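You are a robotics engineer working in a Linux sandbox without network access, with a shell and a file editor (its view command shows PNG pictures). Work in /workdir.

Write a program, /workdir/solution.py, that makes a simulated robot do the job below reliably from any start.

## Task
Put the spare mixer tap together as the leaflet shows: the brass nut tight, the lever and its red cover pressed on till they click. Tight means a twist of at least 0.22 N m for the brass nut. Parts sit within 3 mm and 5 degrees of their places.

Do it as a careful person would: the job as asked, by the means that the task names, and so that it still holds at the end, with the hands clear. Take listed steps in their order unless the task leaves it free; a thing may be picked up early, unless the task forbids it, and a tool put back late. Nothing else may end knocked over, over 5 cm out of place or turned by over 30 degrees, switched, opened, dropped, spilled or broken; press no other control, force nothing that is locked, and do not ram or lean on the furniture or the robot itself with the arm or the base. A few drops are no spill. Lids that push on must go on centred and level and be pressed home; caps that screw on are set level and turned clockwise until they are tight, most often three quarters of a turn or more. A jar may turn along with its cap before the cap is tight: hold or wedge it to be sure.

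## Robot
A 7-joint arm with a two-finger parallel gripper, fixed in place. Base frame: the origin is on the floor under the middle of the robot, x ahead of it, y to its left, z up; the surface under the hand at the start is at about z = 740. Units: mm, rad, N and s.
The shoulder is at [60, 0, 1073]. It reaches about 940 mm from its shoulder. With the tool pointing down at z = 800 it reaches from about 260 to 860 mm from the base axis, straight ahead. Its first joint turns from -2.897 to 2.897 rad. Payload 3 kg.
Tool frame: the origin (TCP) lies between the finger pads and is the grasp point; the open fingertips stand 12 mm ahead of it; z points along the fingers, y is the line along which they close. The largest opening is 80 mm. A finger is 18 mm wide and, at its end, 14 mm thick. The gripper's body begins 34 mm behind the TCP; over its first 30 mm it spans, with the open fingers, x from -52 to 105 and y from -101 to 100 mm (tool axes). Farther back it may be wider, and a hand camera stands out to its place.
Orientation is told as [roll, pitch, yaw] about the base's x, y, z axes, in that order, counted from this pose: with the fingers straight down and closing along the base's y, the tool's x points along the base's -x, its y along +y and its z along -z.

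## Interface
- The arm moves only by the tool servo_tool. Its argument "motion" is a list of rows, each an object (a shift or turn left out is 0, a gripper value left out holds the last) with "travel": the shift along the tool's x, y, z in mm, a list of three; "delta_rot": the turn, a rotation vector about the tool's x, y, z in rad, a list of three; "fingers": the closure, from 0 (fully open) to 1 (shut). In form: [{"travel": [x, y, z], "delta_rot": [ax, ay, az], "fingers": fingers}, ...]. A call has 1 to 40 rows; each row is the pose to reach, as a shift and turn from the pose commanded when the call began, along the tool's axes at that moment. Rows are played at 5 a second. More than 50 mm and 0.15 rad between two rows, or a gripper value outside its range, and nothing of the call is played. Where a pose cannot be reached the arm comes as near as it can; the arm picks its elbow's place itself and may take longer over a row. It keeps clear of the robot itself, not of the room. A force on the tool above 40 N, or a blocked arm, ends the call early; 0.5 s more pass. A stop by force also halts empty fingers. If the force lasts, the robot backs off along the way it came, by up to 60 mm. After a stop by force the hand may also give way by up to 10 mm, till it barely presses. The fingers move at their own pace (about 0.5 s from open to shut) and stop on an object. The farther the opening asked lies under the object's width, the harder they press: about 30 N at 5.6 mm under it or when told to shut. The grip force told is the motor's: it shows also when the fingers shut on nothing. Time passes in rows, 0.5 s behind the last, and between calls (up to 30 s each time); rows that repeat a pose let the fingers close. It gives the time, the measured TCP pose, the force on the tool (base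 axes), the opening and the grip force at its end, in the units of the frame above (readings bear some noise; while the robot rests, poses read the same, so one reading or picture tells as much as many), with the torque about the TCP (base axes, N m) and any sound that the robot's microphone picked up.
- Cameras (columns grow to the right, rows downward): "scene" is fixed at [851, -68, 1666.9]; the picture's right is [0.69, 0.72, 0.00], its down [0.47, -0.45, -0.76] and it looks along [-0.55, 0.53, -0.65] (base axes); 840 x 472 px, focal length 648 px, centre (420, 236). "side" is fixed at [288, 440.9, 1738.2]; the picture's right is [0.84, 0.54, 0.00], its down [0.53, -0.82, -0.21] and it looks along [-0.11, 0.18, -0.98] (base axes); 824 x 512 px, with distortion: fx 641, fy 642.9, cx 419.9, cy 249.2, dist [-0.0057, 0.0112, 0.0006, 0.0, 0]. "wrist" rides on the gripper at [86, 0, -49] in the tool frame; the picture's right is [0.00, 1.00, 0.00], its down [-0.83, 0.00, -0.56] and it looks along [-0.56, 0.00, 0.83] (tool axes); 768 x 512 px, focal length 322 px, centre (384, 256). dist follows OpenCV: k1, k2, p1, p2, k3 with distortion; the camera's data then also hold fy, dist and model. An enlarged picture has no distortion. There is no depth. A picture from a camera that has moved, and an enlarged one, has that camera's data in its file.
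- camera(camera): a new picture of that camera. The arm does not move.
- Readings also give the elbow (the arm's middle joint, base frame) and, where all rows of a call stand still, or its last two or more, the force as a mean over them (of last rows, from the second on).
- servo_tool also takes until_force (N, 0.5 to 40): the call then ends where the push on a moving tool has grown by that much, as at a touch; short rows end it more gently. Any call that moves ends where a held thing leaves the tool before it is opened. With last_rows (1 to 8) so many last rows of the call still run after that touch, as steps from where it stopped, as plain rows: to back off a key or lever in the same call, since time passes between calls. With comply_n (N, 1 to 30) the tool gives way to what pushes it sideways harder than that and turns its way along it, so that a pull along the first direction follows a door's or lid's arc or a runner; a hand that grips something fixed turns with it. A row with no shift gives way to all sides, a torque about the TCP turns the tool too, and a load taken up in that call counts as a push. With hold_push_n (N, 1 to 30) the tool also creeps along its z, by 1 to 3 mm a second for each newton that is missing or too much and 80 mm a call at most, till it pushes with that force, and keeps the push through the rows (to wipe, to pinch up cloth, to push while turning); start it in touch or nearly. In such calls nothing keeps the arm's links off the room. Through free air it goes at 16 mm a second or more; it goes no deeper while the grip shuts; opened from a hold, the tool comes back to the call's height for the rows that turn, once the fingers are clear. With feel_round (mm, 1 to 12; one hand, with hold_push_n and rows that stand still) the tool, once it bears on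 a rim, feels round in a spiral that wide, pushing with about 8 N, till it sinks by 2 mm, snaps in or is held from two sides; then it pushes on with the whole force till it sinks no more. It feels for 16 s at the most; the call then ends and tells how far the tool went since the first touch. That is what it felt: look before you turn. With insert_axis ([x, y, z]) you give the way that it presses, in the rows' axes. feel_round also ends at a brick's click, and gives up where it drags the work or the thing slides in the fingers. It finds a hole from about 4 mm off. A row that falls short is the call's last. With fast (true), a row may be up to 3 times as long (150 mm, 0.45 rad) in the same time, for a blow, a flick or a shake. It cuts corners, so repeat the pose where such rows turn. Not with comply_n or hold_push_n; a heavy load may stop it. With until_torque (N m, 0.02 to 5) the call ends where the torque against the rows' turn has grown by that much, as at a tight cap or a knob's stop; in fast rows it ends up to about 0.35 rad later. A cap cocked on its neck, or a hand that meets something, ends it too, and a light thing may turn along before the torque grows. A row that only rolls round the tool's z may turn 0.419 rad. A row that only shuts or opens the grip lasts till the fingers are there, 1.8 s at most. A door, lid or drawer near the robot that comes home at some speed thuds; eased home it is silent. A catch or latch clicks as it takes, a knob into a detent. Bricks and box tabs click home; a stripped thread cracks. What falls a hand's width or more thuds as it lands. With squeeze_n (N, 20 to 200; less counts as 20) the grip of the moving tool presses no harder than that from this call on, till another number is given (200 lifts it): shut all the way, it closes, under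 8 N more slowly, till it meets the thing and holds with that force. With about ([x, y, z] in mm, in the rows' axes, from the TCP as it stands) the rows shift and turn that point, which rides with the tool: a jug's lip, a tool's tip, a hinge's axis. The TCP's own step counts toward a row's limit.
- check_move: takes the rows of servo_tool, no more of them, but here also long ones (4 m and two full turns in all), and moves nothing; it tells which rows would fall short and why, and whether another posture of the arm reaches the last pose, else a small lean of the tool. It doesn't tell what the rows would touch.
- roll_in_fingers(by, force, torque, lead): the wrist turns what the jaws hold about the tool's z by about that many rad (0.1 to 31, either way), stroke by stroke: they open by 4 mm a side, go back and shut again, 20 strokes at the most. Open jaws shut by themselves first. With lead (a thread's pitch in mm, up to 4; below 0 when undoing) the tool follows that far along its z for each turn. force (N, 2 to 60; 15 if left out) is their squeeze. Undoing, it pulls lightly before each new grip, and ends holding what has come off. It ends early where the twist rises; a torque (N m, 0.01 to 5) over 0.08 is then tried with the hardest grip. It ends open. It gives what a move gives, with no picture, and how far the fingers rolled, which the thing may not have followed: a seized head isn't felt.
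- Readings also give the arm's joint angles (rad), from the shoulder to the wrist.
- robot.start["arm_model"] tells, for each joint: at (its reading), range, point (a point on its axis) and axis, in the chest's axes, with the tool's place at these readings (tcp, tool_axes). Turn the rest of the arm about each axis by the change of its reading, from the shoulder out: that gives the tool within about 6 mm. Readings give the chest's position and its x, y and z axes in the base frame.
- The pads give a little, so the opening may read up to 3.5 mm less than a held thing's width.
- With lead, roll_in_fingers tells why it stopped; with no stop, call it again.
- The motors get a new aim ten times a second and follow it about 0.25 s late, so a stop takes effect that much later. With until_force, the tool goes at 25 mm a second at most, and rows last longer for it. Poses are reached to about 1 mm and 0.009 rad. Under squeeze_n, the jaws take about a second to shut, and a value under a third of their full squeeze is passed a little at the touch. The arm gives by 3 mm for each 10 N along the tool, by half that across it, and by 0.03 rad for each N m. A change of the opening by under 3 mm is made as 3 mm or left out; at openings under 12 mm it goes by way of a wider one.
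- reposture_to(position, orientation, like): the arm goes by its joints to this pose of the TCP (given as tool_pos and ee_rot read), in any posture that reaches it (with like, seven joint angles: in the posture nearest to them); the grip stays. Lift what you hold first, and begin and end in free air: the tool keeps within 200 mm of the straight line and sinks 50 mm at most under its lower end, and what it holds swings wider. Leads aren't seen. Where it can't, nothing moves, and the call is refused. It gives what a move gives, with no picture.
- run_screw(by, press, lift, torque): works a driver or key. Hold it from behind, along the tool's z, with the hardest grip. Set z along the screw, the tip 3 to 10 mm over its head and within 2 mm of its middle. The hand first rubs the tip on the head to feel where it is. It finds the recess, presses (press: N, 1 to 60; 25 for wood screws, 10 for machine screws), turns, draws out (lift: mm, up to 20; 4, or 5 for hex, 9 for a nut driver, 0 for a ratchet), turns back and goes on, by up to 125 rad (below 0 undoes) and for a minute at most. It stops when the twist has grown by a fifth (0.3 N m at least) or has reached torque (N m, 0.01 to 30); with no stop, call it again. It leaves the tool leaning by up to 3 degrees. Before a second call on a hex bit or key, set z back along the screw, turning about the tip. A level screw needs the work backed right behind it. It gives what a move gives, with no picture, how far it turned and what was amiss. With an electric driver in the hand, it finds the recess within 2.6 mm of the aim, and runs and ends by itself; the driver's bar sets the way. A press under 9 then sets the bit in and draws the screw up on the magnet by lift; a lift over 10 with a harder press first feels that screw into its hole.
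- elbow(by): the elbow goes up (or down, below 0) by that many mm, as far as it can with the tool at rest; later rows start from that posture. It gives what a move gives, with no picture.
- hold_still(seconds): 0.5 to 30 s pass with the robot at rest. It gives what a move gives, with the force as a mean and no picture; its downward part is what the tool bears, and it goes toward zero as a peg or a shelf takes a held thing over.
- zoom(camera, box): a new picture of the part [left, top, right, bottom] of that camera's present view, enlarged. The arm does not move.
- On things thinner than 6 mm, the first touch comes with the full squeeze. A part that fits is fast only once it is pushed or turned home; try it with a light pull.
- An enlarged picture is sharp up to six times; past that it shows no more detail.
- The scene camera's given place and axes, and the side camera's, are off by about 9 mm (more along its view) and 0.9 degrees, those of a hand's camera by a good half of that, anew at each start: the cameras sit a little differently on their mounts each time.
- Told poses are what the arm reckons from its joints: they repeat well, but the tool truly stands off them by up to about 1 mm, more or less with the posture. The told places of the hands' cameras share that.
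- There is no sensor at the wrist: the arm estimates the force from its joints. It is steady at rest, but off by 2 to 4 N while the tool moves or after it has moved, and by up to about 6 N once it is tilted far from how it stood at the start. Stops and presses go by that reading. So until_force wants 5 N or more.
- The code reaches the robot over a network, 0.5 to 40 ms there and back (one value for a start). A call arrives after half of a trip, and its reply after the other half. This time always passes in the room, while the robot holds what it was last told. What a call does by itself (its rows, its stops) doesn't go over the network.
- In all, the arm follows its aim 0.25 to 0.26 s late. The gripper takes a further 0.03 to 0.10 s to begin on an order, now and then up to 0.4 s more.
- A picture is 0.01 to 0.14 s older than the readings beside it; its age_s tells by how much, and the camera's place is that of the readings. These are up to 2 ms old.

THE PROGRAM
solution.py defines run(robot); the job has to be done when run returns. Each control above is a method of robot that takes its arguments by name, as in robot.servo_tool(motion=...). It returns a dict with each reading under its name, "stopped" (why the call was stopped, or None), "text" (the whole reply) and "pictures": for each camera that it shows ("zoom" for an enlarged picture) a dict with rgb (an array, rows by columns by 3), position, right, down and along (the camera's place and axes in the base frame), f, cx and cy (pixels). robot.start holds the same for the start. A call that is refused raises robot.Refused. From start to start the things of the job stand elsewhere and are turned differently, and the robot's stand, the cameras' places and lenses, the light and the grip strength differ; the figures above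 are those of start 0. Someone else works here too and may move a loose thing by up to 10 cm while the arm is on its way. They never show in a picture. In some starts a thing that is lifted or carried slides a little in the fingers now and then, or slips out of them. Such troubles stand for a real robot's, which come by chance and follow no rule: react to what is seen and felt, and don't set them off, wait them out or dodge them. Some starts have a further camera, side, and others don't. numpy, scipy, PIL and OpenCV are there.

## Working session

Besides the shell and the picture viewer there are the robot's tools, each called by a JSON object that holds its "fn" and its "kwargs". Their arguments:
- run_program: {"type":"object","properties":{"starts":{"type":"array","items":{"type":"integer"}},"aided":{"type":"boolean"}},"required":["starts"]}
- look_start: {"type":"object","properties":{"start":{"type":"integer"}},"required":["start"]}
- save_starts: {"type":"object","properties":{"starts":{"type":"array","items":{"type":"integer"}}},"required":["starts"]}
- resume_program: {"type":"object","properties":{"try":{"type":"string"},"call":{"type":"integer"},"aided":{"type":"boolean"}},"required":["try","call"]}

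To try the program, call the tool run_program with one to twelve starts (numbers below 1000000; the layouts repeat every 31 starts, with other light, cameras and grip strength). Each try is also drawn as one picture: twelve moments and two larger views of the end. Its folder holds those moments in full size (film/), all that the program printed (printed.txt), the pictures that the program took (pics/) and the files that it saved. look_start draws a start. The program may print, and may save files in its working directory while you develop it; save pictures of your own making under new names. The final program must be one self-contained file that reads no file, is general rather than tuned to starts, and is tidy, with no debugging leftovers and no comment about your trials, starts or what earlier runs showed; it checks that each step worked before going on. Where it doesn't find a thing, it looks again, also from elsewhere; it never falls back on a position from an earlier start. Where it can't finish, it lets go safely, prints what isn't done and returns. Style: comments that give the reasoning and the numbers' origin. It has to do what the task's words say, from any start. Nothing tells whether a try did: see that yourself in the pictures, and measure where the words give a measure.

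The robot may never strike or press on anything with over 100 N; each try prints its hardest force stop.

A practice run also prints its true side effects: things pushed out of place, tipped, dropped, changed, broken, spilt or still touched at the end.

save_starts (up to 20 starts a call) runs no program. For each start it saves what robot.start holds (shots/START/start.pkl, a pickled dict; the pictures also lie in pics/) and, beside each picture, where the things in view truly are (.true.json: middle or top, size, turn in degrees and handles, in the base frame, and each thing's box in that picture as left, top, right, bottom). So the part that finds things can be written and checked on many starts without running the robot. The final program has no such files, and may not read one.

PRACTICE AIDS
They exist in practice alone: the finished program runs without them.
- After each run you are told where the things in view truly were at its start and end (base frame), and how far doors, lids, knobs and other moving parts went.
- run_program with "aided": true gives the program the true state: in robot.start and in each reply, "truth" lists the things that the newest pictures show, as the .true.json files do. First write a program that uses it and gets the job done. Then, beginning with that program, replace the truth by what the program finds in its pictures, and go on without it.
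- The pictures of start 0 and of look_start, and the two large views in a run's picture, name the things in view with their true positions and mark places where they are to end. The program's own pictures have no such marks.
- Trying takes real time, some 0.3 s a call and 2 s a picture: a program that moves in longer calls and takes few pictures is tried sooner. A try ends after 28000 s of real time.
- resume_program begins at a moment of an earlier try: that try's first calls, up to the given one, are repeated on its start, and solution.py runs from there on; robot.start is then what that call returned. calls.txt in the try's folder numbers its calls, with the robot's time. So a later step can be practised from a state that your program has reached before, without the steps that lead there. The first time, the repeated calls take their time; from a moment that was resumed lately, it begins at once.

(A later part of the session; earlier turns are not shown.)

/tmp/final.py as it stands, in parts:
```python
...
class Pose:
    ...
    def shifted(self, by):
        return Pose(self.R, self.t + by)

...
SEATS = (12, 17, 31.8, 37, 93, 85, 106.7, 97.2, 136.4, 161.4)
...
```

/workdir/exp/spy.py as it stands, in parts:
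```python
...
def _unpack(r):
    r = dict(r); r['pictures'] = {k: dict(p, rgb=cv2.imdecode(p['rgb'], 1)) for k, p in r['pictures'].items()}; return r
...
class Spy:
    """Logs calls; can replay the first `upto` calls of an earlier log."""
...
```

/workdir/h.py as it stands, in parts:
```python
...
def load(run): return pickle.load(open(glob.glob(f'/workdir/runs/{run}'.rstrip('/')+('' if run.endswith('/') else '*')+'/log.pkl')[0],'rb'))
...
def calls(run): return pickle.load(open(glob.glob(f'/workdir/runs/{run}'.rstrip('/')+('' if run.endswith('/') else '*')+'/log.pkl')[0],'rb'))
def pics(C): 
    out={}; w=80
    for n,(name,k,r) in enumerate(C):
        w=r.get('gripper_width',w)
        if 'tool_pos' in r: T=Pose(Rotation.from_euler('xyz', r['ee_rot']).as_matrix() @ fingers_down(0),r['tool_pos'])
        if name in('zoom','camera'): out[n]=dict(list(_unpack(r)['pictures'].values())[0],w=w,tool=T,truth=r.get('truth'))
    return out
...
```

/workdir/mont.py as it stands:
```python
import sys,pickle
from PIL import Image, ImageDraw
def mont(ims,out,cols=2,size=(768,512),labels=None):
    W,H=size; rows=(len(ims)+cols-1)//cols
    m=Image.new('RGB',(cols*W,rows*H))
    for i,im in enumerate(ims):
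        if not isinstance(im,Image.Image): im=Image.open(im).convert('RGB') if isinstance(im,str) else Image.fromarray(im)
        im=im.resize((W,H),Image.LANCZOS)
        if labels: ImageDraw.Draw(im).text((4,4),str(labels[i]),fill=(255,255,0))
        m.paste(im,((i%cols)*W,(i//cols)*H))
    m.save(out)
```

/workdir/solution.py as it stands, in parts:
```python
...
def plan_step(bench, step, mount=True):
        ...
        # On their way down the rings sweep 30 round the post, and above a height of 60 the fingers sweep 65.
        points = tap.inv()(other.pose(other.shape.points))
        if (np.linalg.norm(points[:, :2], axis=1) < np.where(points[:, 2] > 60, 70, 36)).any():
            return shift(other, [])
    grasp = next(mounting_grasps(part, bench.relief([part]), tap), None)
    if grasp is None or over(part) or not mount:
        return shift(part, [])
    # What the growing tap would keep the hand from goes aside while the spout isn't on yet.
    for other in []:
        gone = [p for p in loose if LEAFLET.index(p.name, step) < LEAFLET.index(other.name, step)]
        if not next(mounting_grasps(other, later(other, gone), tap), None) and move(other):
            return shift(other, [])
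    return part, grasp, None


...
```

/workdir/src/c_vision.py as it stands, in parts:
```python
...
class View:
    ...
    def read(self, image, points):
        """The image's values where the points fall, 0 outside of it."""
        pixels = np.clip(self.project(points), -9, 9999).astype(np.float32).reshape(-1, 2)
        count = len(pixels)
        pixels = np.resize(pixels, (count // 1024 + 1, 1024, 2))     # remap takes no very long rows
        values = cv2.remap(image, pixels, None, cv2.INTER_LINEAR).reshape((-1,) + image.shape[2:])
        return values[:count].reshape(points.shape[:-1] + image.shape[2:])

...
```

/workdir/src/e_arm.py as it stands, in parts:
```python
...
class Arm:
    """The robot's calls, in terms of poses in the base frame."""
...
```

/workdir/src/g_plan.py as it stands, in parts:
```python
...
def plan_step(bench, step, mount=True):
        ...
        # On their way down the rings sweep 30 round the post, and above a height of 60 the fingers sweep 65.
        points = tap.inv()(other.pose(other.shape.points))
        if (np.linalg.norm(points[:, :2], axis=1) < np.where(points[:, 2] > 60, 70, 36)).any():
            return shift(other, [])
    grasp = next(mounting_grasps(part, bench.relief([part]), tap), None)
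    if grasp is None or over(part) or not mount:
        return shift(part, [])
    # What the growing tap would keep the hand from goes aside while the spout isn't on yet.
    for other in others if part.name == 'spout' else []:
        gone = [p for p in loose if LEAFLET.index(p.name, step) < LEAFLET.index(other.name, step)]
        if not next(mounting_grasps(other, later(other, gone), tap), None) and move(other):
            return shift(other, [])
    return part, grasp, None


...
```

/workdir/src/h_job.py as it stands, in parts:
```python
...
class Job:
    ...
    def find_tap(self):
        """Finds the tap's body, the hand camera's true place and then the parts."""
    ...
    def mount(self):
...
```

```bash
cd /workdir && cat src/f_find.py; cat t81.py
```

```text
# ----------------------------------------------------------------------------------------- finding things

VERBOSE = False  #DBG
def some(items, count):
    return items[np.linspace(0, len(items) - 1, count).astype(int)]


def disc(width):
    return cv2.getStructuringElement(cv2.MORPH_ELLIPSE, (int(width) | 1,) * 2)


def apart(shape, one, other):
    """How far two poses of a shape lie apart, in mm. A turn about its own axis counts only if it shows."""
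    points = np.array([shape.middle, (0, 0, 0)])
    return float(np.linalg.norm(one(points) - other(points), axis=1).max())


def marks(shape, rest, count=48):
    """Points where the shape at rest shows its colour (weight over 0), and points just beside it."""
    points, rise = rest(shape.points), shape.normals @ rest.R[2]
    on_top = (rise > 0.7) & ~shape.hides(shape.points, rest.inv()(Z * 5000))
    own = np.flatnonzero(np.where(shape.stuff == 'chrome', on_top, rise > -0.5))    # chrome sides mirror the bench
    beside = (points[own][:, None] + ring(8) * 11).reshape(-1, 3)
    clear = some(np.flatnonzero(cKDTree(points[:, :2]).query(beside[:, :2])[0] > 6), count)
    stuffs = shape.stuff[np.r_[some(own, count), own[clear // 8]]]
    # In a slanted view a tall thing's sides cover some of the points beside it, so these count for less.
    against = 1.0 if 'chrome' in stuffs else min(1.0, 25 / np.ptp(points[:, 2]))
    return np.vstack([points[some(own, count)], beside[clear]]), stuffs, np.repeat([1, -against], count) / count


def stands_out(views, shape, pose):
    """Whether a view shows other colours than the shape's own in a band from 3 to 10 round its outline.

    That holds for 0.8 or more of the band round a part, and for about 0.4 round a patch of a leaflet.
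    """
    def share(view):
        outside = np.ones(view.rgb.shape[:2], np.uint8)
        cv2.fillConvexPoly(outside, cv2.convexHull(view.project(pose(shape.points)).astype(np.int32)), 0)
        gap = cv2.distanceTransform(outside, cv2.DIST_L2, 3) * np.linalg.norm(pose.t - view.camera.t) / view.focal
        band = view.open_pixels() * (gap > 3) * (gap < 10)
        return (band * (1 - np.max([view.likeness_map(s) for s in set(shape.stuff)], 0))).sum() / (band.sum() + 1)

    stands_out.share = [round(float(share(view)), 2) for view in views]  #DBG
    return any(share(view) > 0.6 for view in views)


class Chart:
    """The views laid over a grid round the tap, layer by layer. A thing's colour gathers where it truly is."""
    STEP = 3.0
    CORNER, CELLS = np.array([-720.0, -450.0, 0.0]), (480, 290, 42)     # in the tap's axes

    def __init__(self, views, tap):
        self.views, self.frame = views, tap.at_height(TABLE) @ Pose(t=self.CORNER)
        self.floor = self.frame(np.moveaxis(np.indices(self.CELLS[:2] + (1,)), 0, -1)[:, :, 0] * self.STEP)
        self.unexplained = [v.open_pixels().copy() for v in views]
        self.stacks = {}

    def to_pixel(self, view, layer):
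        """The homography from one layer of the grid to a view."""
        grid = view.camera.inv() @ self.frame
        lens = np.array([[view.focal, 0, view.centre[0]], [0, view.focal, view.centre[1]], [0, 0, 1]])
        return lens @ np.c_[grid.R[:, 1], grid.R[:, 0], grid.t / self.STEP + grid.R[:, 2] * layer]

    def laid(self, images, layer):
        """The sum of one image for each view, as they fall on a layer."""
        return sum(cv2.warpPerspective(image, self.to_pixel(view, layer), self.CELLS[1::-1],
                                       flags=cv2.INTER_LINEAR | cv2.WARP_INVERSE_MAP)
                   for view, image in zip(self.views, images))

    def layers(self, stuff):
        """Layer by layer, each cell's likeness to a material as a mean over the views that show the cell."""
        images = [np.dstack([v.likeness_map(stuff) * u, u]) for v, u in zip(self.views, self.unexplained)]
        for layer in range(self.CELLS[2]):
            sums = self.laid(images, layer)
            yield sums[..., 0] / np.maximum(sums[..., 1], 1.4)      # one view alone counts less

    def on_floor(self, stuff):
        return next(self.layers(stuff))

    def stack(self, stuff):
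        """All layers, in whole per cent to save memory."""
        if stuff not in self.stacks:
            self.stacks[stuff] = np.dstack([np.rint(100 * layer).astype(np.uint8) for layer in self.layers(stuff)])
        return self.stacks[stuff]

    def explain(self, shape, pose):
        """Takes a known thing's pixels out, so that they aren't taken for another thing."""
        stuffs = {'chrome' if s == 'white' else s for s in shape.stuff} - {'dark'}
        for view, unexplained in zip(self.views, self.unexplained):
            outline = np.zeros_like(unexplained)
            radius = int(4 * view.focal / np.linalg.norm(pose.t - view.camera.t)) + 1
            for pixel in np.clip(view.project(pose(shape.points)), -99, 9999).astype(int):
                cv2.circle(outline, pixel.tolist(), radius, 1, -1)
            unexplained[(outline > 0) & (sum(view.likeness_map(s) for s in stuffs) > 0.2)] = 0
        self.stacks = {}

    def blank(self, cells):
        """Takes out the pixels that fall on these cells of the floor."""
        for view, unexplained in zip(self.views, self.unexplained):
            mask = cv2.warpPerspective(cells.astype(np.uint8), self.to_pixel(view, 0), unexplained.shape[::-1])
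            unexplained[mask > 0] = 0

    def candidates(self, shape, rests, yaws, count):
        """The poses at which the shape's colours fit best. `rests` holds (pose at rest, mask of allowed cells)."""
        strides = np.array([self.CELLS[1] * self.CELLS[2], self.CELLS[2], 1])
        found = []
        for rest, allowed in rests:
            points, stuffs, weights = marks(shape, rest)
            lead = np.argmin(np.linalg.norm(points - np.median(points[weights > 0], 0), axis=1) + 99 * (weights < 0))
            layer = round(points[lead, 2] / self.STEP)
            seeds = np.argwhere((self.stack(stuffs[lead])[:, :, layer] > 30) & allowed)
            for yaw in yaws if len(seeds) else []:
                steps = np.rint((points - points[lead]) @ turn(Z * yaw).T / self.STEP).astype(int) @ strides
                cells = seeds @ strides[:2] + layer
                score = sum(self.stack(stuff).take(cells + step, mode='clip') * (weight / 100)
                            for stuff, step, weight in zip(stuffs, steps, weights))
                for _ in range(count):
                    best = np.argmax(score)
                    spot = standing(np.r_[seeds[best] * self.STEP, 0], yaw) @ Pose(t=-points[lead] * [1, 1, 0])
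                    found.append((score[best], self.frame @ spot @ rest))
                    score[np.linalg.norm(seeds - seeds[best], axis=1) * self.STEP < 15] = -1
        kept = []
        for score, pose in sorted(found, key=lambda f: -f[0]):
            if len(kept) < count and score > 0.2 and all(apart(shape, pose, k) > 14 for _, k in kept):
                kept.append((score, pose))
        return kept

    def best(self, shape, rests, yaws, spread, others=(), least=0.45):
        """The candidate whose edges and colours both fit best, as (quality, pose); None if none fits.

        Things that are there match 0.53 to 0.9 of their edges, chance matches up to 0.43.
        """
        found = []
        for score, pose in self.candidates(shape, rests, yaws, 8):
            if found and max(f[0] for f in found) > 0.7 + score / 2:
                break
            views = [v for v in self.views if v.shows(pose(some(shape.points, 60))).mean() > 0.5]
            views = sorted(views, key=lambda v: np.linalg.norm(v.camera.t - pose.t))[:4]
            if views:
                pose, edges = fit(views, shape, pose, spread, turn(Z * pose.yaw), 3 + 1.2 * spread[0], others)
                if VERBOSE: print('   cand', round(score, 2), pose.t, round(pose.tilt, 2), round(edges, 2), colour_match(views, shape, pose, others), len(views))  #DBG
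                if edges > least and (colour_match(views, shape, pose, others) or 0) > 0.5:
                    found.append((edges + score / 2, pose))
        return max(found, key=lambda f: f[0], default=None)


class Part:
    """One part of the kit. `pose` is None while its place isn't known."""

    def __init__(self, name):
        self.name, self.shape, self.recipe = name, SHAPES[name], RECIPES[name]
        self.pose, self.fitted = None, False
        self.failed = []        # tool poses from which the fingers didn't get it
        self.round = name not in ('spout', 'lever')
        self.lost = False       # once it has gone missing, it may lie any way up
        self.hub = self.shape.points[self.shape.points[:, 0] > -30]     # all of it but a pipe or a handle
        foot = self.shape.points[self.shape.points[:, 2] < 0.5]
        self.topples = np.arctan2(foot[:, 1].max(), self.shape.middle[2])       # the tilt past which it falls over

    def top(self, pose):
        """Its direction that points up when it stands. The spout tips from its hub on to its nozzle."""
        return pose.R @ turn(Y * 0.26 * (self.name == 'spout')) @ Z

    def tipped(self, pose):
        return angle_between(self.top(pose), Z)

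    def lies_over(self, other):
        """Whether its pipe or handle passes over another part."""
        if self.round or self.pose is None:
            return False
        points, below = self.pose(self.shape.points[self.shape.points[:, 0] < -30]), other.pose(other.shape.points)
        near = cKDTree(below[:, :2]).query(points[:, :2])[0] < 2.5
        return bool((points[near, 2] > below[:, 2].max() + 1).any())

    def flipped(self, pose):
        """The pose in which its hub fills the same place the other way up."""
        return pose @ Pose(turn(X * np.pi), Z * self.hub[:, 2].max())

    def settled(self, pose):
        """Where it ends up when it is let go in a pose that is nearly upright."""
        R = turn_onto(self.top(pose), Z) @ pose.R
        return Pose(R, (*pose.t[:2], TABLE - (self.shape.points @ R[2]).min()))

    def rests(self, upset):
        """The ways it may rest, as (axes, height of what it rests on): as set out or, if `upset`, after a fall."""
        if self.name == 'spout' and not upset:
            # It tips more or less where one end is on the board. On its side, the nozzle lies 0.1 rad lower.
            ways = [(turn(Y * -pitch), 0) for pitch in (0.19, 0.26)]
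            ways += [(turn(Y * -pitch), BOARD_TOP) for pitch in (0, 0.26, 0.35)]
            return ways + [(turn(Y * -0.1) @ turn(X * roll), 0) for roll in (np.pi / 2, -np.pi / 2)]
        if self.name == 'spout':
            return [(turn(Y * -pitch) @ turn(X * roll), height) for roll in (1.57, -1.57, 0.5, -0.5, 3.14)
                    for pitch, height in ((-0.1, 0), (0.15, BOARD_TOP), (0.3, RAIL_TOP))]
        if self.shape.size[2] < 6:
            tilts = [turn(0.3 * way) for way in ring(8)] if upset else [np.eye(3)]
            return [(R, height) for R in tilts for height in ((0,) if upset else (0, BOARD_TOP, RAIL_TOP))]
        ways = [(0, np.pi), (0, np.pi / 2)] if upset else [(0, 0)]
        if self.name == 'lever' and upset:      # on its side its handle sinks to the bench; upside down it may rise
            ways = [(0, np.pi), (0.37, np.pi), (-0.135, np.pi / 2), (-0.135, -np.pi / 2)]
        return [(turn(Y * pitch) @ turn(X * roll), height) for pitch, roll in ways for height in (0, BOARD_TOP)]


class Bench:
    """What stands where."""
    # Things that are hard to mistake come first; each one found is no longer mistaken for a later one.
    SEARCH_ORDER = ('slip ring', 'base seal', 'dome cover', 'cartridge', 'spout', 'lever', 'plinth ring')

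    def __init__(self, tap):
        self.tap = tap
        self.parts = [Part(name) for name in LEAFLET]
        self.spout = self.parts[LEAFLET.index('spout')]
        self.fixed, self.leaflets, self.clutter = [(BODY, tap)], np.zeros((0, 3)), np.zeros((0, 3))

    def missing(self):
        return [p.name for p in self.parts if p.pose is None]

    def on_tap(self, part):
        return part.pose is not None and np.linalg.norm((part.pose.t - self.tap.t)[:2]) < 25

    def things(self, without=()):
        return self.fixed + [(p.shape, p.pose) for p in self.parts if p.pose is not None and p not in without]

    def survey(self, views):
        """Finds the loose parts afresh, but for those that were examined from close by. Gives the parts sought."""
        chart = Chart(views, self.tap)
        loose = [p for p in self.parts if p.pose is None or not (p.lost or self.on_tap(p))]
        for part in loose:
            part.pose = None
        self.fixed = [(BODY, self.tap)]
        wood = chart.on_floor('bench') + chart.on_floor('dark')
        on_bench = (cv2.blur(wood, (41, 41)) > 0.4) & (np.linalg.norm(chart.floor[..., :2], axis=-1) < 960)
        free = on_bench & ~self.find_leaflets(chart)
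        # No part covers a disc of 75, so a grey patch that does is furniture beyond the bench's edge.
        grey, unseen = chart.on_floor('chrome') > 0.4, chart.laid(chart.unexplained, 0) < 0.5
        slabs = cv2.morphologyEx((grey | unseen).astype(np.uint8), cv2.MORPH_OPEN, disc(75 / chart.STEP)) * grey
        chart.blank(cv2.dilate(slabs, disc(7)))
        for shape, pose in self.things():
            chart.explain(shape, pose)
        for shape, yaws, spread in ((BOARD, np.arange(-0.8, 0.8, 0.05), [5, 5, 0, 0, 0, 0.05]),
                                    (POT, [0], [8, 8, 0, 0, 0, 0])):
            found = chart.best(shape, [(Pose(), free)], yaws, spread, least=0.3)    # nothing else has their looks
            if found:
                self.fixed.append((shape, found[1]))
        self.fixed += [(KNOB, pose) for score, pose in chart.candidates(KNOB, [(Pose(), free)], [0], 3) if score > 0.62]
        support = Relief(np.vstack([pose(shape.points) for shape, pose in self.fixed])).under(chart.floor, 16) - TABLE
        order = sorted(loose, key=lambda p: ((self.SEARCH_ORDER + (p.name,)).index(p.name), p.lost))
        for upset, part in itertools.product((False, True), order):
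            if part.pose is None:
                self.find_part(chart, part, upset, free, support)
        # Whatever else isn't bare bench, or wasn't seen, counts as 30 high: the tallest of the other kit's flat parts.
        strange = cv2.morphologyEx((chart.on_floor('bench') < 0.25).astype(np.uint8), cv2.MORPH_OPEN, np.ones((4, 4)))
        cells = chart.floor[strange > 0]
        known = cKDTree(np.vstack([pose(shape.points)[:, :2] for shape, pose in self.things()]))
        self.clutter = cells[np.isinf(known.query(cells[:, :2], distance_upper_bound=35)[0])] + Z * 30
        return loose

    def find_leaflets(self, chart):
        """Notes the leaflets as obstacles; gives the cells that they cover. They are 265 high and lean 0.44 rad."""
        grey = chart.on_floor('chrome') > 0.4
        seen = chart.laid(chart.unexplained, 0) > 0.5
        # Behind a leaflet's foot there is no bare bench, and the foot is longer than the lever.
        shown, bare = (np.cumsum(c[:, ::-1], 1)[:, ::-1] for c in (seen, chart.on_floor('bench') > 0.5))
        paper = (grey & (bare < 0.2 * shown)) | ~seen
        paper = cv2.morphologyEx(paper.astype(np.uint8), cv2.MORPH_OPEN, np.ones((47, 3)))
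        paper = cv2.morphologyEx(cv2.dilate(paper, np.ones((1, 7))) * grey, cv2.MORPH_OPEN, np.ones((13, 3)))
        paper = np.maximum.accumulate((paper > 0) & (self.tap.inv()(chart.floor)[..., 1] > 0), 1)
        chart.blank(cv2.dilate(paper.astype(np.uint8), disc(5)))
        # Seen from aside, a leaflet's top covers bench beyond its ends. There the border of the paper runs steeply.
        first = np.where(paper.any(1), paper.argmax(1), -1)
        even = maximum_filter(first, 7) + maximum_filter(-first, 7) <= 2
        columns = np.flatnonzero(maximum_filter(even & (first >= 0), 7))
        feet = chart.floor[columns, first[columns]]
        feet = feet[self.tap.inv()(feet)[:, 1] < 310]
        upward = Z + np.tan(0.44) * self.tap.R[:, 1]
        self.leaflets = (feet[:, None] + np.outer(np.arange(0, 270, 4.0), upward)).reshape(-1, 3)
        return paper

    def find_part(self, chart, part, upset, free, support):
        rests = []
        for R, height in part.rests(upset):
            rest = Pose(R, Z * (height - (part.hub @ R[2]).min()))
            rests.append((rest, free & (support > height - 3) if part.name != 'spout' else free))
        turnable = not part.round or (upset and part.shape.size[2] > 6)
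        yaws = np.arange(72) * np.pi / 36 if turnable else [0]
        if part.name == 'spout' or upset:
            spread = [5, 5, 4, 0.15, 0.12, 0.08]
        else:
            spread = [3, 3, 1.5, 0.01, 0.01, 0.06 * turnable]
        found = chart.best(part.shape, rests, yaws, spread, self.things()[:1])
        if not found and upset:         # it may lean on something; a closer look will tell
            found = next(iter(chart.candidates(part.shape, rests, yaws, 1)), None)
            part.lost = True
        print('FOUND', part.name, upset, found and (round(found[0], 2), found[1].t, round(found[1].tilt, 2)))  #DBG
        if found:
            part.pose = found[1]
            chart.explain(part.shape, part.pose)
            self.rest(part)

    def tell_way_up(self, part, rough, views):
        """From afar the ways that a part may lie look alike. This tries them all on enlarged views."""
        middle, others = rough(part.shape.middle), self.things([part])
        floor = Relief(np.vstack([pose(shape.points) for shape, pose in self.fixed])).under(middle, 6)
        floor = floor if floor < TABLE + RAIL_TOP + 1 else TABLE

        def weigh(guess):
            pose, edges = fit(views, part.shape, guess, [4, 4, 2.5, 0.13, 0.13, 0.15], np.eye(3), 10, others)
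            sunk = TABLE - pose(part.shape.points)[:, 2].min()      # the wrong way up, it fits a step too low
            colours = stands_out(views, part.shape, pose) and colour_match(views, part.shape, pose, others)
            if VERBOSE: print('   way', round(guess.tilt, 2), pose.t, round(pose.tilt, 2), round(edges, 2), colour_match(views, part.shape, pose, others), round(sunk, 1))  #DBG
            return plain_match(edges, colours), edges - 0.04 * max(0.0, sunk - 0.5), pose

        def resting(axes):
            return Pose(axes, (*(middle - axes @ part.shape.middle)[:2], floor - (part.hub @ axes[2]).min()))

        found = [weigh(rough)]
        for R in [R for upset in (False, True) for R, height in part.rests(upset) if height == 0]:
            rolls = part.round and abs(R[2, 2]) < 0.5
            found += [weigh(resting(turn(Z * yaw) @ R)) for yaw in (TURNS if rolls else [rough.yaw])]
        if part.round and max(f[1] for f in found) < 0.63:      # it may lean on something
            found += [weigh(resting(turn(tilt * way))) for tilt in (0.7, np.pi - 0.7) for way in ring(8)]
        if part.shape.size[2] > 6:
            twin = part.flipped(max(found, key=lambda f: f[1])[2])
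            found += [weigh(Pose(turn(Z * yaw) @ twin.R, twin.t)) for yaw in ((0,) if part.round else (-0.2, 0, 0.2))]
        print('WAYS', part.name, [(int(k), round(float(e), 2), round(p.tilt, 2), p(part.shape.middle).round().tolist()) for k, e, p in sorted(found, key=lambda f: -f[1] - f[0])[:4]])  #DBG
        plain, _, pose = max(found, key=lambda f: f[:2])
        part.pose = pose if plain else None
        if plain:
            self.rest(part)

    def rest(self, part):
        """Sets an upright part exactly on what is under it: pictures tell the height worse than the bench does."""
        if part.pose.tilt < 0.06 and not self.on_tap(part):
            foot = part.pose(part.shape.points[part.shape.points[:, 2] < 0.5])
            under = Relief(np.vstack([pose(shape.points) for shape, pose in self.fixed])).under(foot, 4)
            drop = part.pose.t[2] - np.percentile(under, 85)
            if abs(drop) < 9:
                part.pose = standing(part.pose.t - Z * drop, part.pose.yaw)

    def relief(self, without=(), more=()):
        """All that stands on the bench, without some parts and with some more (shape, pose)."""
        clutter = self.clutter
        for part in without:
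            if part.pose is not None:
                distance = cKDTree(part.pose(part.shape.points)).query(clutter, distance_upper_bound=45)[0]
                clutter = clutter[distance > 45]
        points = [pose(shape.points) for shape, pose in self.things(without) + list(more)]
        return Relief(np.vstack(points + [self.leaflets, clutter]))


class Relief:
    """The height of all that stands on the bench. What clears it can also be lifted straight up."""
    CELL, HALF = 2.0, 620

    def __init__(self, points):
        heights = np.full((2 * self.HALF, 2 * self.HALF), TABLE, np.float32)
        np.maximum.at(heights, self.cells(points), points[:, 2])
        self.maps = {0: cv2.morphologyEx(heights, cv2.MORPH_CLOSE, np.ones((3, 3)))}       # fills in between points

    def cells(self, points):
        cells = np.clip(np.rint(points[..., :2] / self.CELL).astype(int) + self.HALF, 0, 2 * self.HALF - 1)
        return cells[..., 0], cells[..., 1]

    def under(self, points, margin):
        """The greatest height within a margin round each point."""
        if margin not in self.maps:
            self.maps[margin] = cv2.dilate(self.maps[0], disc(2 * margin / self.CELL))
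        return self.maps[margin][self.cells(points)]

    def gap(self, points, margin):
        return (points[..., 2] - self.under(points, margin)).min(-1)

    def room(self, points):
        """How far each point lies from the nearest thing, seen from above."""
        if 'room' not in self.maps:
            bare = (self.maps[0] < TABLE + 3).astype(np.uint8)
            self.maps['room'] = cv2.distanceTransform(bare, cv2.DIST_L2, 5) * self.CELL
        return self.maps['room'][self.cells(points)]
from h import *
import io,contextlib,traceback
run_=sys.argv[1]
spy=Spy(None,run_,10**6); spy.quiet=True; job=Job(spy)
buf=io.StringIO()
try:
    with contextlib.redirect_stdout(buf):
        job.find_tap()
        for job.step in range(10): job.do_step()
except BaseException as e:
    print(buf.getvalue()[-1500:]); traceback.print_exc(); print(spy.n,len(spy.old))
```

```bash
cd /workdir && sed -n '/forced drop dome/,$p' runs/041_start28/printed.txt | cut -c1-260 | head -90; ls runs/041_start28/pics | tail -30
```

```text
TROUBLE forced drop dome cover [ 58.07 -41.25 112.95]
  [378] t858.2 3  [338.3 577.0 879.2] [0.002 0.002 1.126] F[-1.6 0.8 -0.3] T[0.07 -0.23 0.1] w64.7/0.1 heard: thud
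  [379] t859.7 3  [338.3 577.0 879.2] [0.002 0.002 1.126] F[-1.6 0.8 -0.3] T[0.08 -0.25 0.09] w0.0/27.6 
TROUBLE the dome cover slipped in the fingers
  [380] t861.3 3  [338.3 577.0 879.2] [0.002 0.002 1.126] F[-1.5 0.8 -0.3] T[0.09 -0.23 0.11] w72.9/0.1 
  [381] t863.4 8  [338.1 576.4 939.0] [0.002 0.002 1.126] F[-0.9 1.4 1.4] T[-0.01 -0.05 0.0] w72.9/0.0 
      miss [-0.36 -0.66 -0.2 ] [0. 0. 0.]
  [382] t866.2 11  [280.7 618.4 952.3] [0.0 0.0 0.323] F[-1.1 0.3 1.2] T[0.14 -0.08 0.03] w80.0/0.1 
      miss [0.59 0.33 0.04] [ 0.    0.   -5.68]
  [383] pic
  [384] t870.5 18  [279.8 617.8 953.1] [0.002 -0.004 2.128] F[-1.5 1.4 0.9] T[0.02 -0.22 0.06] w80.0/0.0 
      miss [-0.31 -0.27  0.84] [ 2.34  3.81 -0.67]
  [385] pic
SEAT dome cover 2 [-0.74 -0.2  -1.41] [-0.33 -0.28  0.  ] 0.45 0.050015516579151154
SEAT dome cover 2 [ 4.89  0.54 24.74] [-4.45  2.4  -0.14] 0.21 0.22030702233314514
SEAT dome cover 2 [-0.05 -4.11 15.37] [ 5.04  3.51 -0.28] 0.34 0.1489892601966858
SEAT dome cover 2 [1.37 3.82 9.8 ] [-0.08  0.82 -0.11] 0.28 0.18836861848831177
SEAT dome cover 2 [-0.8  -0.34 -0.2 ] [ 0.17  3.29 -0.07] 0.41 0.07638689875602722
SEAT dome cover 2 [-3.49 -0.28 14.64] [40.21 -5.54  2.17] 0.3 0.4435681104660034
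SEAT dome cover 2 [ 3.63  1.23 21.81] [30.14 35.49 -1.43] 0.2 0.32605645060539246
SEAT dome cover 2 [ 4.09 -4.41 19.93] [ 1.2  38.84  0.59] 0.18 0.3748582601547241
SEAT dome cover 2 [-2.5  -5.73 26.44] [-19.72  22.06   0.7 ] 0.25 0.31918925046920776
SEAT dome cover 2 [-0.28 -3.06 23.71] [-29.91   2.63   0.95] 0.16 0.3113075792789459
SEAT dome cover 2 [-0.91  1.66 23.24] [-23.23 -33.57  -2.77] 0.17 0.3791239857673645
SEAT dome cover 2 [-1.54  3.52 17.17] [  4.   -45.7   -1.17] 0.22 0.3203481137752533
SEAT dome cover 2 [ 2.8  -2.65 14.83] [ 33.83 -21.59  -3.24] 0.35 0.41095656156539917
  [386] t878.6 17  [-30.2 598.9 1078.2] [-0.007 0.0 1.723] F[-0.8 0.9 1.0] T[0.24 -0.08 0.14] w80.0/0.0 
      miss [-0.91 -0.49 -1.8 ] [ 1.05 -6.92  4.32]
  [387] pic
  [388] t881.1 9  [56.5 435.7 1079.8] [0.003 -0.002 1.574] F[-1.1 1.3 0.2] T[-0.04 -0.17 0.1] w80.0/0.1 
      miss [-0.06 -0.29 -0.2 ] [ 1.98  3.01 -4.68]
  [389] pic
  [390] t883.2 7  [206.9 411.6 1080.2] [-0.002 0.003 1.234] F[-1.4 0.9 0.7] T[-0.07 -0.24 0.18] w80.0/0.0 
      miss [0.63 0.87 0.2 ] [-3.49 -0.89  5.32]
  [391] pic
  [392] t885.4 8  [277.3 608.5 1079.9] [-0.003 0.0 1.227] F[-1.0 -0.4 0.5] T[0.13 -0.04 0.01] w80.0/0.1 
      miss [ 0.58 -0.06 -0.1 ] [-1.01 -2.83 -1.68]
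  [393] pic
  [394] t888.3 11  [337.3 335.0 1079.8] [0.005 0.0 0.876] F[-0.2 1.5 1.6] T[0.04 0.11 0.09] w80.0/0.2 
      miss [-0.94 -0.67 -0.2 ] [ 3.2   3.85 -2.68]
  [395] pic
  [396] t890.6 8  [507.9 408.3 1079.8] [-0.002 0.0 0.74] F[-1.1 0.6 0.6] T[0.01 -0.15 0.12] w80.0/0.0 
      miss [-0.15  0.27 -0.2 ] [-1.48 -1.35  1.32]
  [397] pic
FOUND dome cover False None
FOUND lever False (np.float64(1.09), array([501.28, 485.21, 739.84]), 0.0)
FOUND red cover False (np.float64(1.15), array([456.63, 648.63, 739.69]), 0.0)
FOUND dome cover True (np.float64(0.59), array([-423.4 ,  792.64,  768.7 ]), 1.57)
  [398] t916.9 22  [-151.6 652.7 1080.9] [-0.004 0.0 1.885] F[-2.2 0.7 2.5] T[0.21 -0.16 0.09] w80.0/0.1 
      miss [0.37 0.27 0.9 ] [ 1.24 -3.8   0.06]
  [399] pic
  [400] t918.0 2  [-168.4 647.0 1079.9] [0.009 0.0 1.911] F[-2.0 0.7 2.1] T[-0.02 -0.15 0.21] w80.0/0.1 
      miss [-0.14  0.09 -0.1 ] [-3.    8.49  1.  ]
  [401] pic
WAYS dome cover [(0, 0.54, 2.22, [-405.0, 801.0, 769.0]), (0, 0.36, 2.2, [-415.0, 808.0, 771.0]), (0, 0.2, 2.4, [-415.0, 811.0, 768.0]), (0, 0.15, 0.72, [-416.0, 809.0, 772.0])]
  [402] t935.3 9  [-68.1 447.5 1080.5] [-0.007 -0.004 1.847] F[-2.9 0.0 2.0] T[0.1 -0.3 0.12] w80.0/0.0 
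      miss [-0.27 -0.62  0.5 ] [ 5.76 -5.64 -1.69]
  [403] pic
  [404] t938.3 12  [123.2 683.8 1077.8] [0.0 0.002 1.482] F[-1.9 -0.2 0.6] T[0.11 -0.17 0.14] w80.0/0.0 
      miss [ 0.1   0.71 -2.2 ] [-1.99  0.18  3.32]
  [405] pic
  [406] t942.0 15  [38.3 355.3 1081.6] [-0.002 0.0 0.129] F[-2.1 1.5 0.9] T[-0.01 -0.05 0.12] w80.0/0.1 
      miss [-1.11 -0.1   1.6 ] [-1.98 -0.26  0.32]
  [407] t942.9 elbow by=400 [38.4 355.4 1081.6] [-0.002 0.0 0.131] F[-2.1 1.6 0.8] T[0.03 -0.04 0.13] w80.0/0.1 out of reach approached as far as the arm can: row 1
  [408] pic
  [409] t946.1 13  [179.4 334.9 1079.4] [0.003 0.002 1.223] F[-1.1 0.3 1.5] T[-0.03 -0.18 0.13] w80.0/0.1 
      miss [-0.03 -0.47 -0.6 ] [-0.87  3.5  -5.68]
  [410] pic
  [411] t949.2 12  [300.5 262.3 1080.1] [-0.004 0.002 2.328] F[0.1 1.9 0.1] T[-0.14 0.03 0.03] w80.0/0.0 
      miss [-0.1  -0.09  0.1 ] [ 1.3  -4.28 -0.67]
  [412] t950.5 elbow by=400 [300.5 262.3 1080.1] [-0.004 0.002 2.328] F[-0.3 2.2 1.5] T[-0.15 -0.11 0.15] w80.0/0.1 out of reach approached as far as the arm can: row 1
  [413] pic
  [414] t954.0 14  [442.5 569.6 1079.3] [0.002 0.005 0.981] F[-0.5 0.4 0.8] T[0.03 -0.14 0.08] w80.0/0.0 
      miss [-0.37  0.38 -0.7 ] [-3.04  4.45  2.32]
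  [415] pic
  [416] t957.1 12  [452.9 250.6 1079.6] [0.002 0.0 0.569] F[-0.7 0.1 2.2] T[0.08 0.05 0.19] w80.0/0.0 
      miss [ 0.24 -0.35 -0.4 ] [1.69 1.08 0.32]
  [417] pic
FOUND dome cover False None
FOUND lever False (np.float64(1.08), array([500.99, 485.36, 739.9 ]), 0.0)
FOUND red cover False (np.float64(1.12), array([456.42, 648.78, 739.81]), 0.0)
FOUND dome cover True (np.float64(0.59), array([-423.4 ,  792.64,  768.7 ]), 1.57)
  [418] t988.7 26  [-152.5 652.9 1078.5] [-0.002 0.002 1.885] F[-1.2 1.5 0.8] T[0.08 -0.21 0.11] w80.0/0.0 
      miss [-0.53  0.47 -1.5 ] [-1.28 -2.52  0.07]
  [419] pic
  [420] t990.0 3  [-167.0 647.3 1080.0] [-0.002 0.0 1.906] F[-1.1 0.4 0.9] T[0.13 -0.13 0.12] w80.0/0.0 
      miss [1.26 0.39 0.  ] [ 0.66 -1.89 -4.  ]
  [421] pic
WAYS dome cover [(0, 0.37, 2.19, [-415.0, 801.0, 769.0]), (0, 0.37, 2.19, [-400.0, 802.0, 768.0]), (0, 0.21, 2.4, [-414.0, 810.0, 768.0]), (0, 0.15, 0.75, [-415.0, 810.0, 771.0])]
Stopped: the dome cover wasn't found. Not done: dome cover, lever, red cover.
437_zoom.json
437_zoom.png
439_zoom.json
439_zoom.png
441_zoom.json
441_zoom.png
443_zoom.json
443_zoom.png
445_zoom.json
445_zoom.png
447_zoom.json
447_zoom.png
450_zoom.json
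450_zoom.png
452_zoom.json
452_zoom.png
455_zoom.json
455_zoom.png
457_zoom.json
457_zoom.png
460_zoom.json
460_zoom.png
462_zoom.json
462_zoom.png
464_zoom.json
464_zoom.png
467_zoom.json
467_zoom.png
469_zoom.json
469_zoom.png
```

```bash
cd /workdir && cat h.py | head -30; cat > t89.py <<'EOF'
from h import *
L=pickle.load(open('runs/041_start28/log.pkl','rb'))
ims=[_unpack(L[n][2])['pictures']['zoom']['rgb'] for n in (395,397,415,417)]
print([i.shape for i in ims])
im=np.vstack([np.hstack(ims[:2]),np.hstack(ims[2:])])
cv2.imwrite('/tmp/a.png',im[...,::-1])
EOF
export OMP_NUM_THREADS=1; python t89.py
```

```text
import pickle,time,glob,json,sys,os
from mont import mont
for _f in sorted(glob.glob('/workdir/src/[a-k]_*.py')): exec(compile(open(_f).read(),_f,'exec'))
np.set_printoptions(suppress=True,precision=2,linewidth=200)
def load(run): return pickle.load(open(glob.glob(f'/workdir/runs/{run}'.rstrip('/')+('' if run.endswith('/') else '*')+'/log.pkl')[0],'rb'))
def dots(im,uv,col=(0,255,0),r=12):
    for p in uv:
        if np.all(abs(p)<5000): cv2.circle(im,(int(round(p[0]*16)),int(round(p[1]*16))),r,col,-1,cv2.LINE_AA,4)
def overlay(view,items,im=None,gain=1):
    im=np.clip(view.rgb.astype(float)*gain,0,255).astype(np.uint8) if im is None else im
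    for k,(shape,pose) in enumerate(items):
        c=gather(view,shape,pose,1.5,[it for j,it in enumerate(items) if j!=k])
        if len(c.points):
            m=c.matched(.45); uv=view.project(c.points); dots(im,uv[m>.4],(0,255,0)); dots(im,uv[m<=.4],(255,0,0))
    return im
def mount_from_dev(he):
    he=np.array(he,float); return MOUNT@Pose(turn(he[3:]).T,he[:3])
TN={'screw cover':'red cover','swivel spout':'spout','spare tap lever':'lever','tap cartridge':'cartridge'}
exec(open('/workdir/exp/spy.py').read())
def calls(run): return pickle.load(open(glob.glob(f'/workdir/runs/{run}'.rstrip('/')+('' if run.endswith('/') else '*')+'/log.pkl')[0],'rb'))
def pics(C): 
    out={}; w=80
    for n,(name,k,r) in enumerate(C):
        w=r.get('gripper_width',w)
        if 'tool_pos' in r: T=Pose(Rotation.from_euler('xyz', r['ee_rot']).as_matrix() @ fingers_down(0),r['tool_pos'])
        if name in('zoom','camera'): out[n]=dict(list(_unpack(r)['pictures'].values())[0],w=w,tool=T,truth=r.get('truth'))
    return out
def camera_of(p): return Pose(Rotation.from_matrix(np.c_[p['right'],p['down'],p['along']]).as_matrix(),p['position'])
def dataset():
    D=pickle.load(open('/workdir/data.pkl','rb')); cal=pickle.load(open('/workdir/cal.pkl','rb'))Traceback (most recent call last):
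  File "/workdir/t89.py", line 3, in <module>
    ims=[_unpack(L[n][2])['pictures']['zoom']['rgb'] for n in (395,397,415,417)]
         ^^^^^^^
NameError: name '_unpack' is not defined
```

View /tmp/a.png

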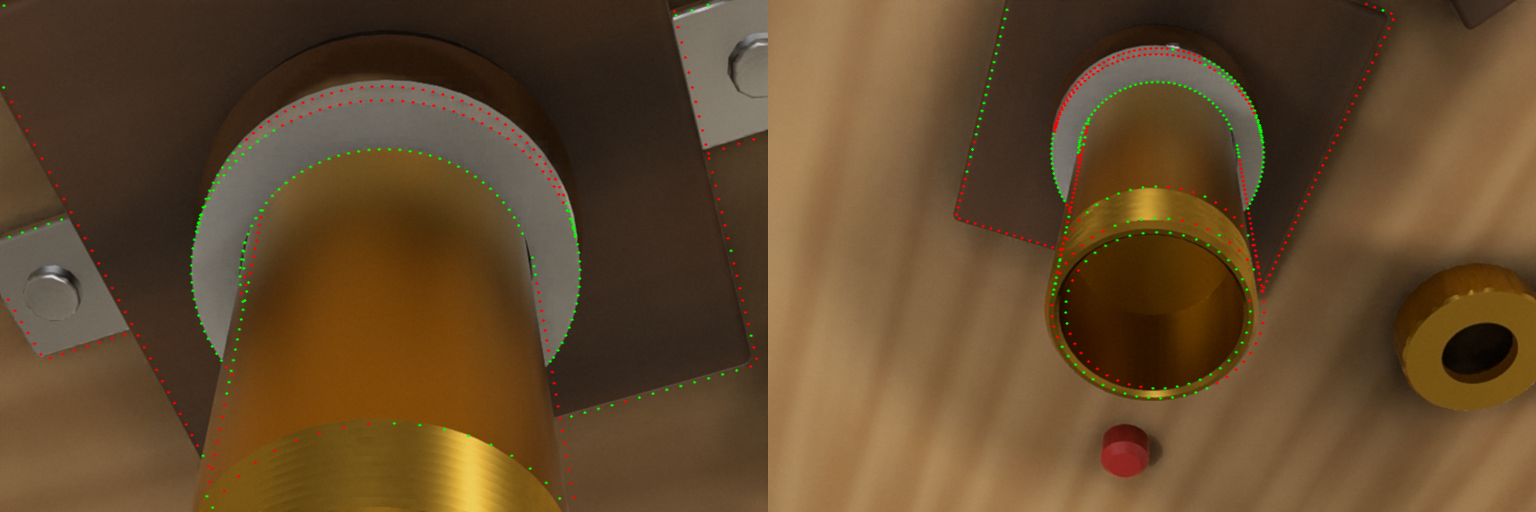

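```bash
cd /workdir && cat > t89.py <<'EOF'
from h import *
P=pics(calls('041_start28'))
ims=[P[n]['rgb'] for n in (395,397,415,417)]
print([i.shape for i in ims])
im=np.vstack([np.hstack(ims[:2]),np.hstack(ims[2:])])
cv2.imwrite('/tmp/a.png',im[...,::-1])
EOF
export OMP_NUM_THREADS=1; python t89.py
```

```text
[(512, 768, 3), (512, 768, 3), (512, 768, 3), (512, 768, 3)]
```

View /tmp/a.png

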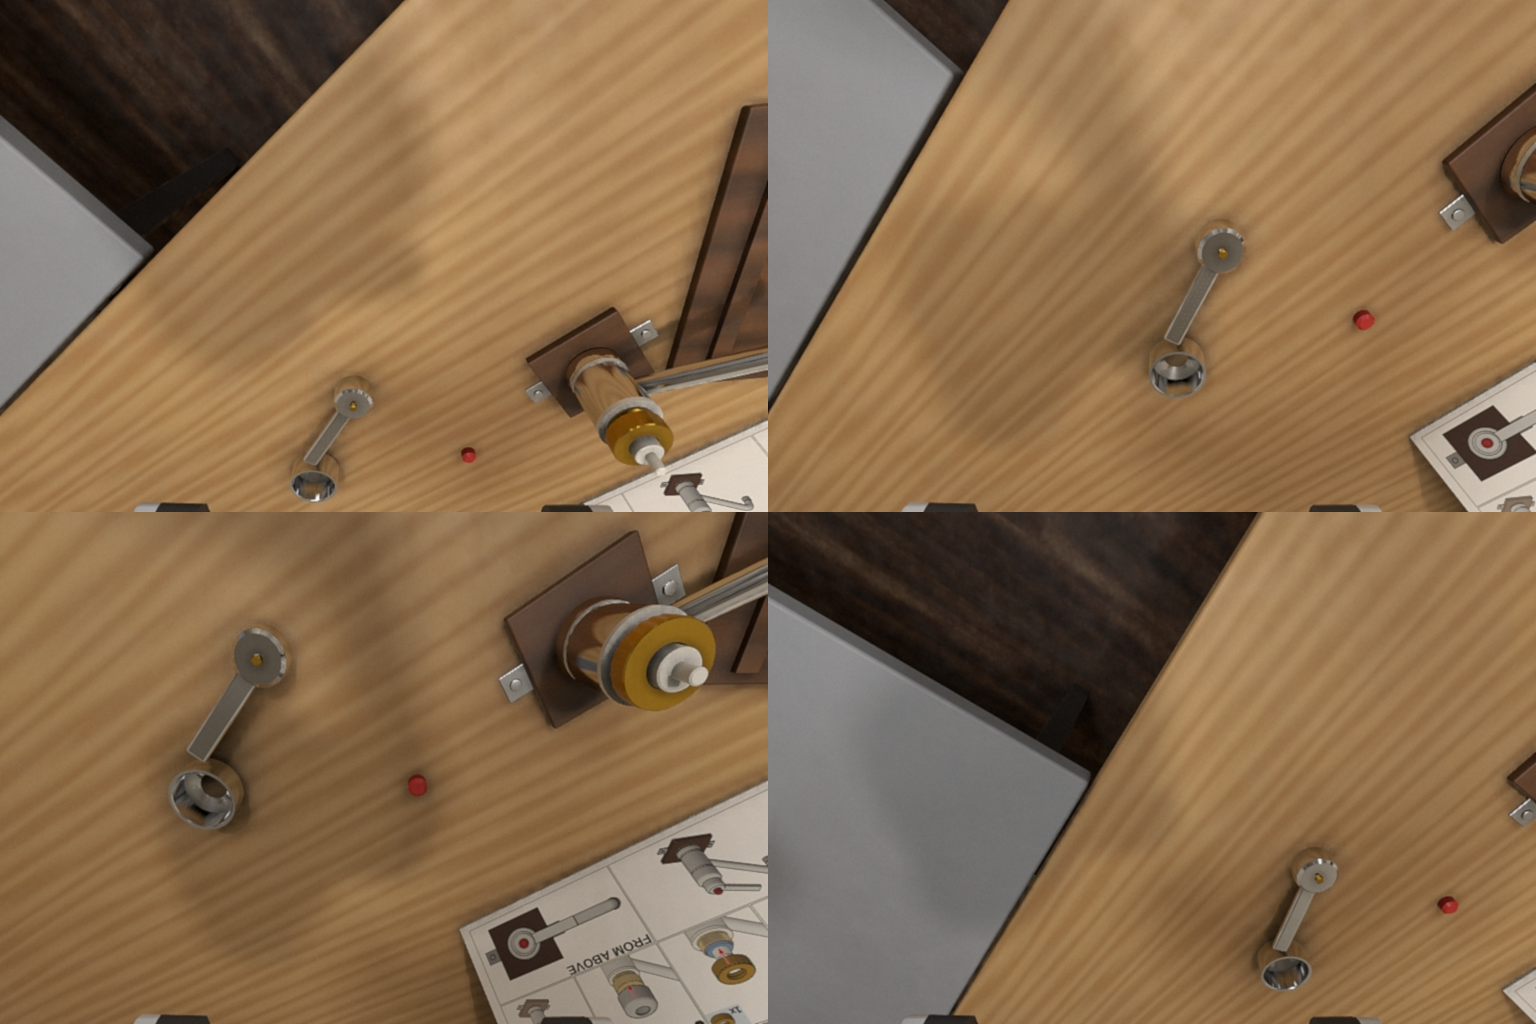

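```bash
cd /workdir && cat > t90.py <<'EOF'
from h import *
import h,io,contextlib,traceback,re
src=open('/workdir/src/g_plan.py').read().replace("for other in others if part.name == 'spout' else []:","for other in []:")
exec(compile(src,'g','exec'),h.__dict__)
C=calls('041_start28'); P=pics(C)
spy=Spy(None,'041_start28',10**6); spy.quiet=True; job=Job(spy)
with contextlib.redirect_stdout(io.StringIO()): job.find_tap()
B=job.bench
for k in range(7):
    p=B.parts[k]; p.fitted=True; p.pose=B.tap.shifted(Z*SEATS[k])
B.parts[7].pose=None; B.parts[7].lost=True
pickle.dump((B.tap.R,B.tap.t,job.arm.mount.R,job.arm.mount.t,job.arm.bench,[P[n] for n in (387,389,391,393,395,397,403,405,408,410,413,415,417)]),open('cases/dome28.pkl','wb')) if 0 else 0
L=spy.old
def pic(n):
    r=h._unpack(L[n][2]); p=r['pictures']['zoom']; return p
import inspect; print(inspect.getsource(Arm.picture) if 0 else '')
EOF
sed -n 1,200p src/e_arm.py | grep -n "def picture" -A22; grep -n "class View" -A75 src/c_vision.py
```

```text
154:    def picture(self, box):
155-        """The box (left, top, right, bottom) of the hand camera's view, enlarged."""
156-        reply = self.robot.zoom(camera='wrist', box=[int(round(b)) for b in box])
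157-        return dict(reply['pictures']['zoom'], tool=self.tool)
158-
159-    def look(self, box):
160-        return View(self.picture(box), self.bench, self.mount, self.opening)
161-
162-    def look_at(self, points, margin):
163-        """An enlarged view that holds the points with a margin in mm round them."""
164-        lens = self.robot.start['pictures']['wrist']
165-        size = np.array(lens['rgb'].shape[1::-1])
166-        q = (self.tool @ self.mount).inv()(points).reshape(-1, 3)
167-        depth = np.maximum(q[:, 2:], 30)
168-        low = np.clip(size / 2 + lens['f'] * ((q[:, :2] - margin) / depth).min(0), 0, size)
169-        high = np.clip(size / 2 + lens['f'] * ((q[:, :2] + margin) / depth).max(0), 0, size)
170-        half = size / 2 * np.clip(((high - low) / size).max(), 1 / 6, 1)       # sharp up to six times
171-        middle = np.clip((low + high) / 2, half, size - half)
172-        return self.look(np.r_[middle - half, middle + half])
46:class View:
47-    """A picture and its camera. The hand camera's picture comes with the tool's pose and the camera's `mount`."""
48-
49-    def __init__(self, picture, bench, mount=None, opening=80.0):
50-        self.rgb = picture['rgb']
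51-        self.focal = picture['f']
52-        self.centre = np.array([picture['cx'], picture['cy']]) - 0.5
53-        self.colours = (log_colours(self.rgb, 0.8) - bench).astype(np.float32)
54-        self.maps = {}
55-        self.fingers, self.opening = [], opening
56-        if mount is None:
57-            self.camera = Pose(np.c_[picture['right'], picture['down'], picture['along']], picture['position'])
58-        else:
59-            self.tool = picture['tool']
60-            self.camera = self.tool @ mount
61-            self.fingers = finger_blocks(opening)
62-
63-    def project(self, points):
64-        q = self.camera.inv()(points)
65-        return self.centre + self.focal * q[..., :2] / np.maximum(q[..., 2:], 1e-3)
66-
67-    def open_pixels(self):
68-        """1 where the picture shows the room, 0 where a finger is in the way."""
69-        if 'open' not in self.maps:
70-            mask = np.ones(self.rgb.shape[:2], np.float32)
71-            for block in self.fingers:
72-                corners = block.frame((block.half + 0.5) * list(itertools.product((-1, 1), repeat=3)))
73-                outline = cv2.convexHull(self.project(self.tool(corners)).astype(np.int32))
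74-                cv2.fillConvexPoly(mask, outline, 0)
75-            self.maps['open'] = mask
76-        return self.maps['open']
77-
78-    def read(self, image, points):
79-        """The image's values where the points fall, 0 outside of it."""
80-        pixels = np.clip(self.project(points), -9, 9999).astype(np.float32).reshape(-1, 2)
81-        count = len(pixels)
82-        pixels = np.resize(pixels, (count // 1024 + 1, 1024, 2))     # remap takes no very long rows
83-        values = cv2.remap(image, pixels, None, cv2.INTER_LINEAR).reshape((-1,) + image.shape[2:])
84-        return values[:count].reshape(points.shape[:-1] + image.shape[2:])
85-
86-    def likeness_map(self, stuff):
87-        if stuff not in self.maps:
88-            self.maps[stuff] = stuff_map(self.colours, stuff).astype(np.float32)
89-        return self.maps[stuff]
90-
91-    def likeness(self, stuff, points):
92-        return self.read(self.likeness_map(stuff), points)
93-
94-    def shows(self, points):
95-        """Which points fall inside the picture with no finger in front of them."""
96-        pixels = self.project(points)
97-        seen = ((pixels > 3) & (pixels < np.array(self.rgb.shape[1::-1]) - 4)).all(-1)
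98-        if self.fingers:
99-            near, eye = self.tool.inv()(points), self.tool.inv()(self.camera.t)
100-            path = eye + unit(near - eye)[:, None] * np.arange(60.0, 130.0, 2.0)[:, None]
101-            before = np.arange(60.0, 130.0, 2.0) < np.linalg.norm(near - eye, axis=1)[:, None] - 1
102-            seen &= ~(np.any([b.holds(path) for b in self.fingers], 0) & before).any(1)
103-        return seen
104-
105-
106-def shared_likeness(views, stuff, points):
107-    """The likeness at points in space, as a mean over the views that show them."""
108-    shown = [v.read(v.open_pixels(), points) for v in views]
109-    total = sum(v.likeness(stuff, points) * s for v, s in zip(views, shown))
110-    return total / np.maximum(sum(shown), min(len(views), 1.5))
111-
112-
113-# ------------------------------------------------------------------------------------------ edge fitting
114-
115-TRIALS = norm.ppf(qmc.Halton(6, seed=0).random(3000) * 0.998 + 0.001)
116-
117-
118-class Clues:
119-    """The edges that one view shows near a model's edges.
120-
121-    For each model point, `across` is the direction that crosses its edge in the picture, and `strength`
```

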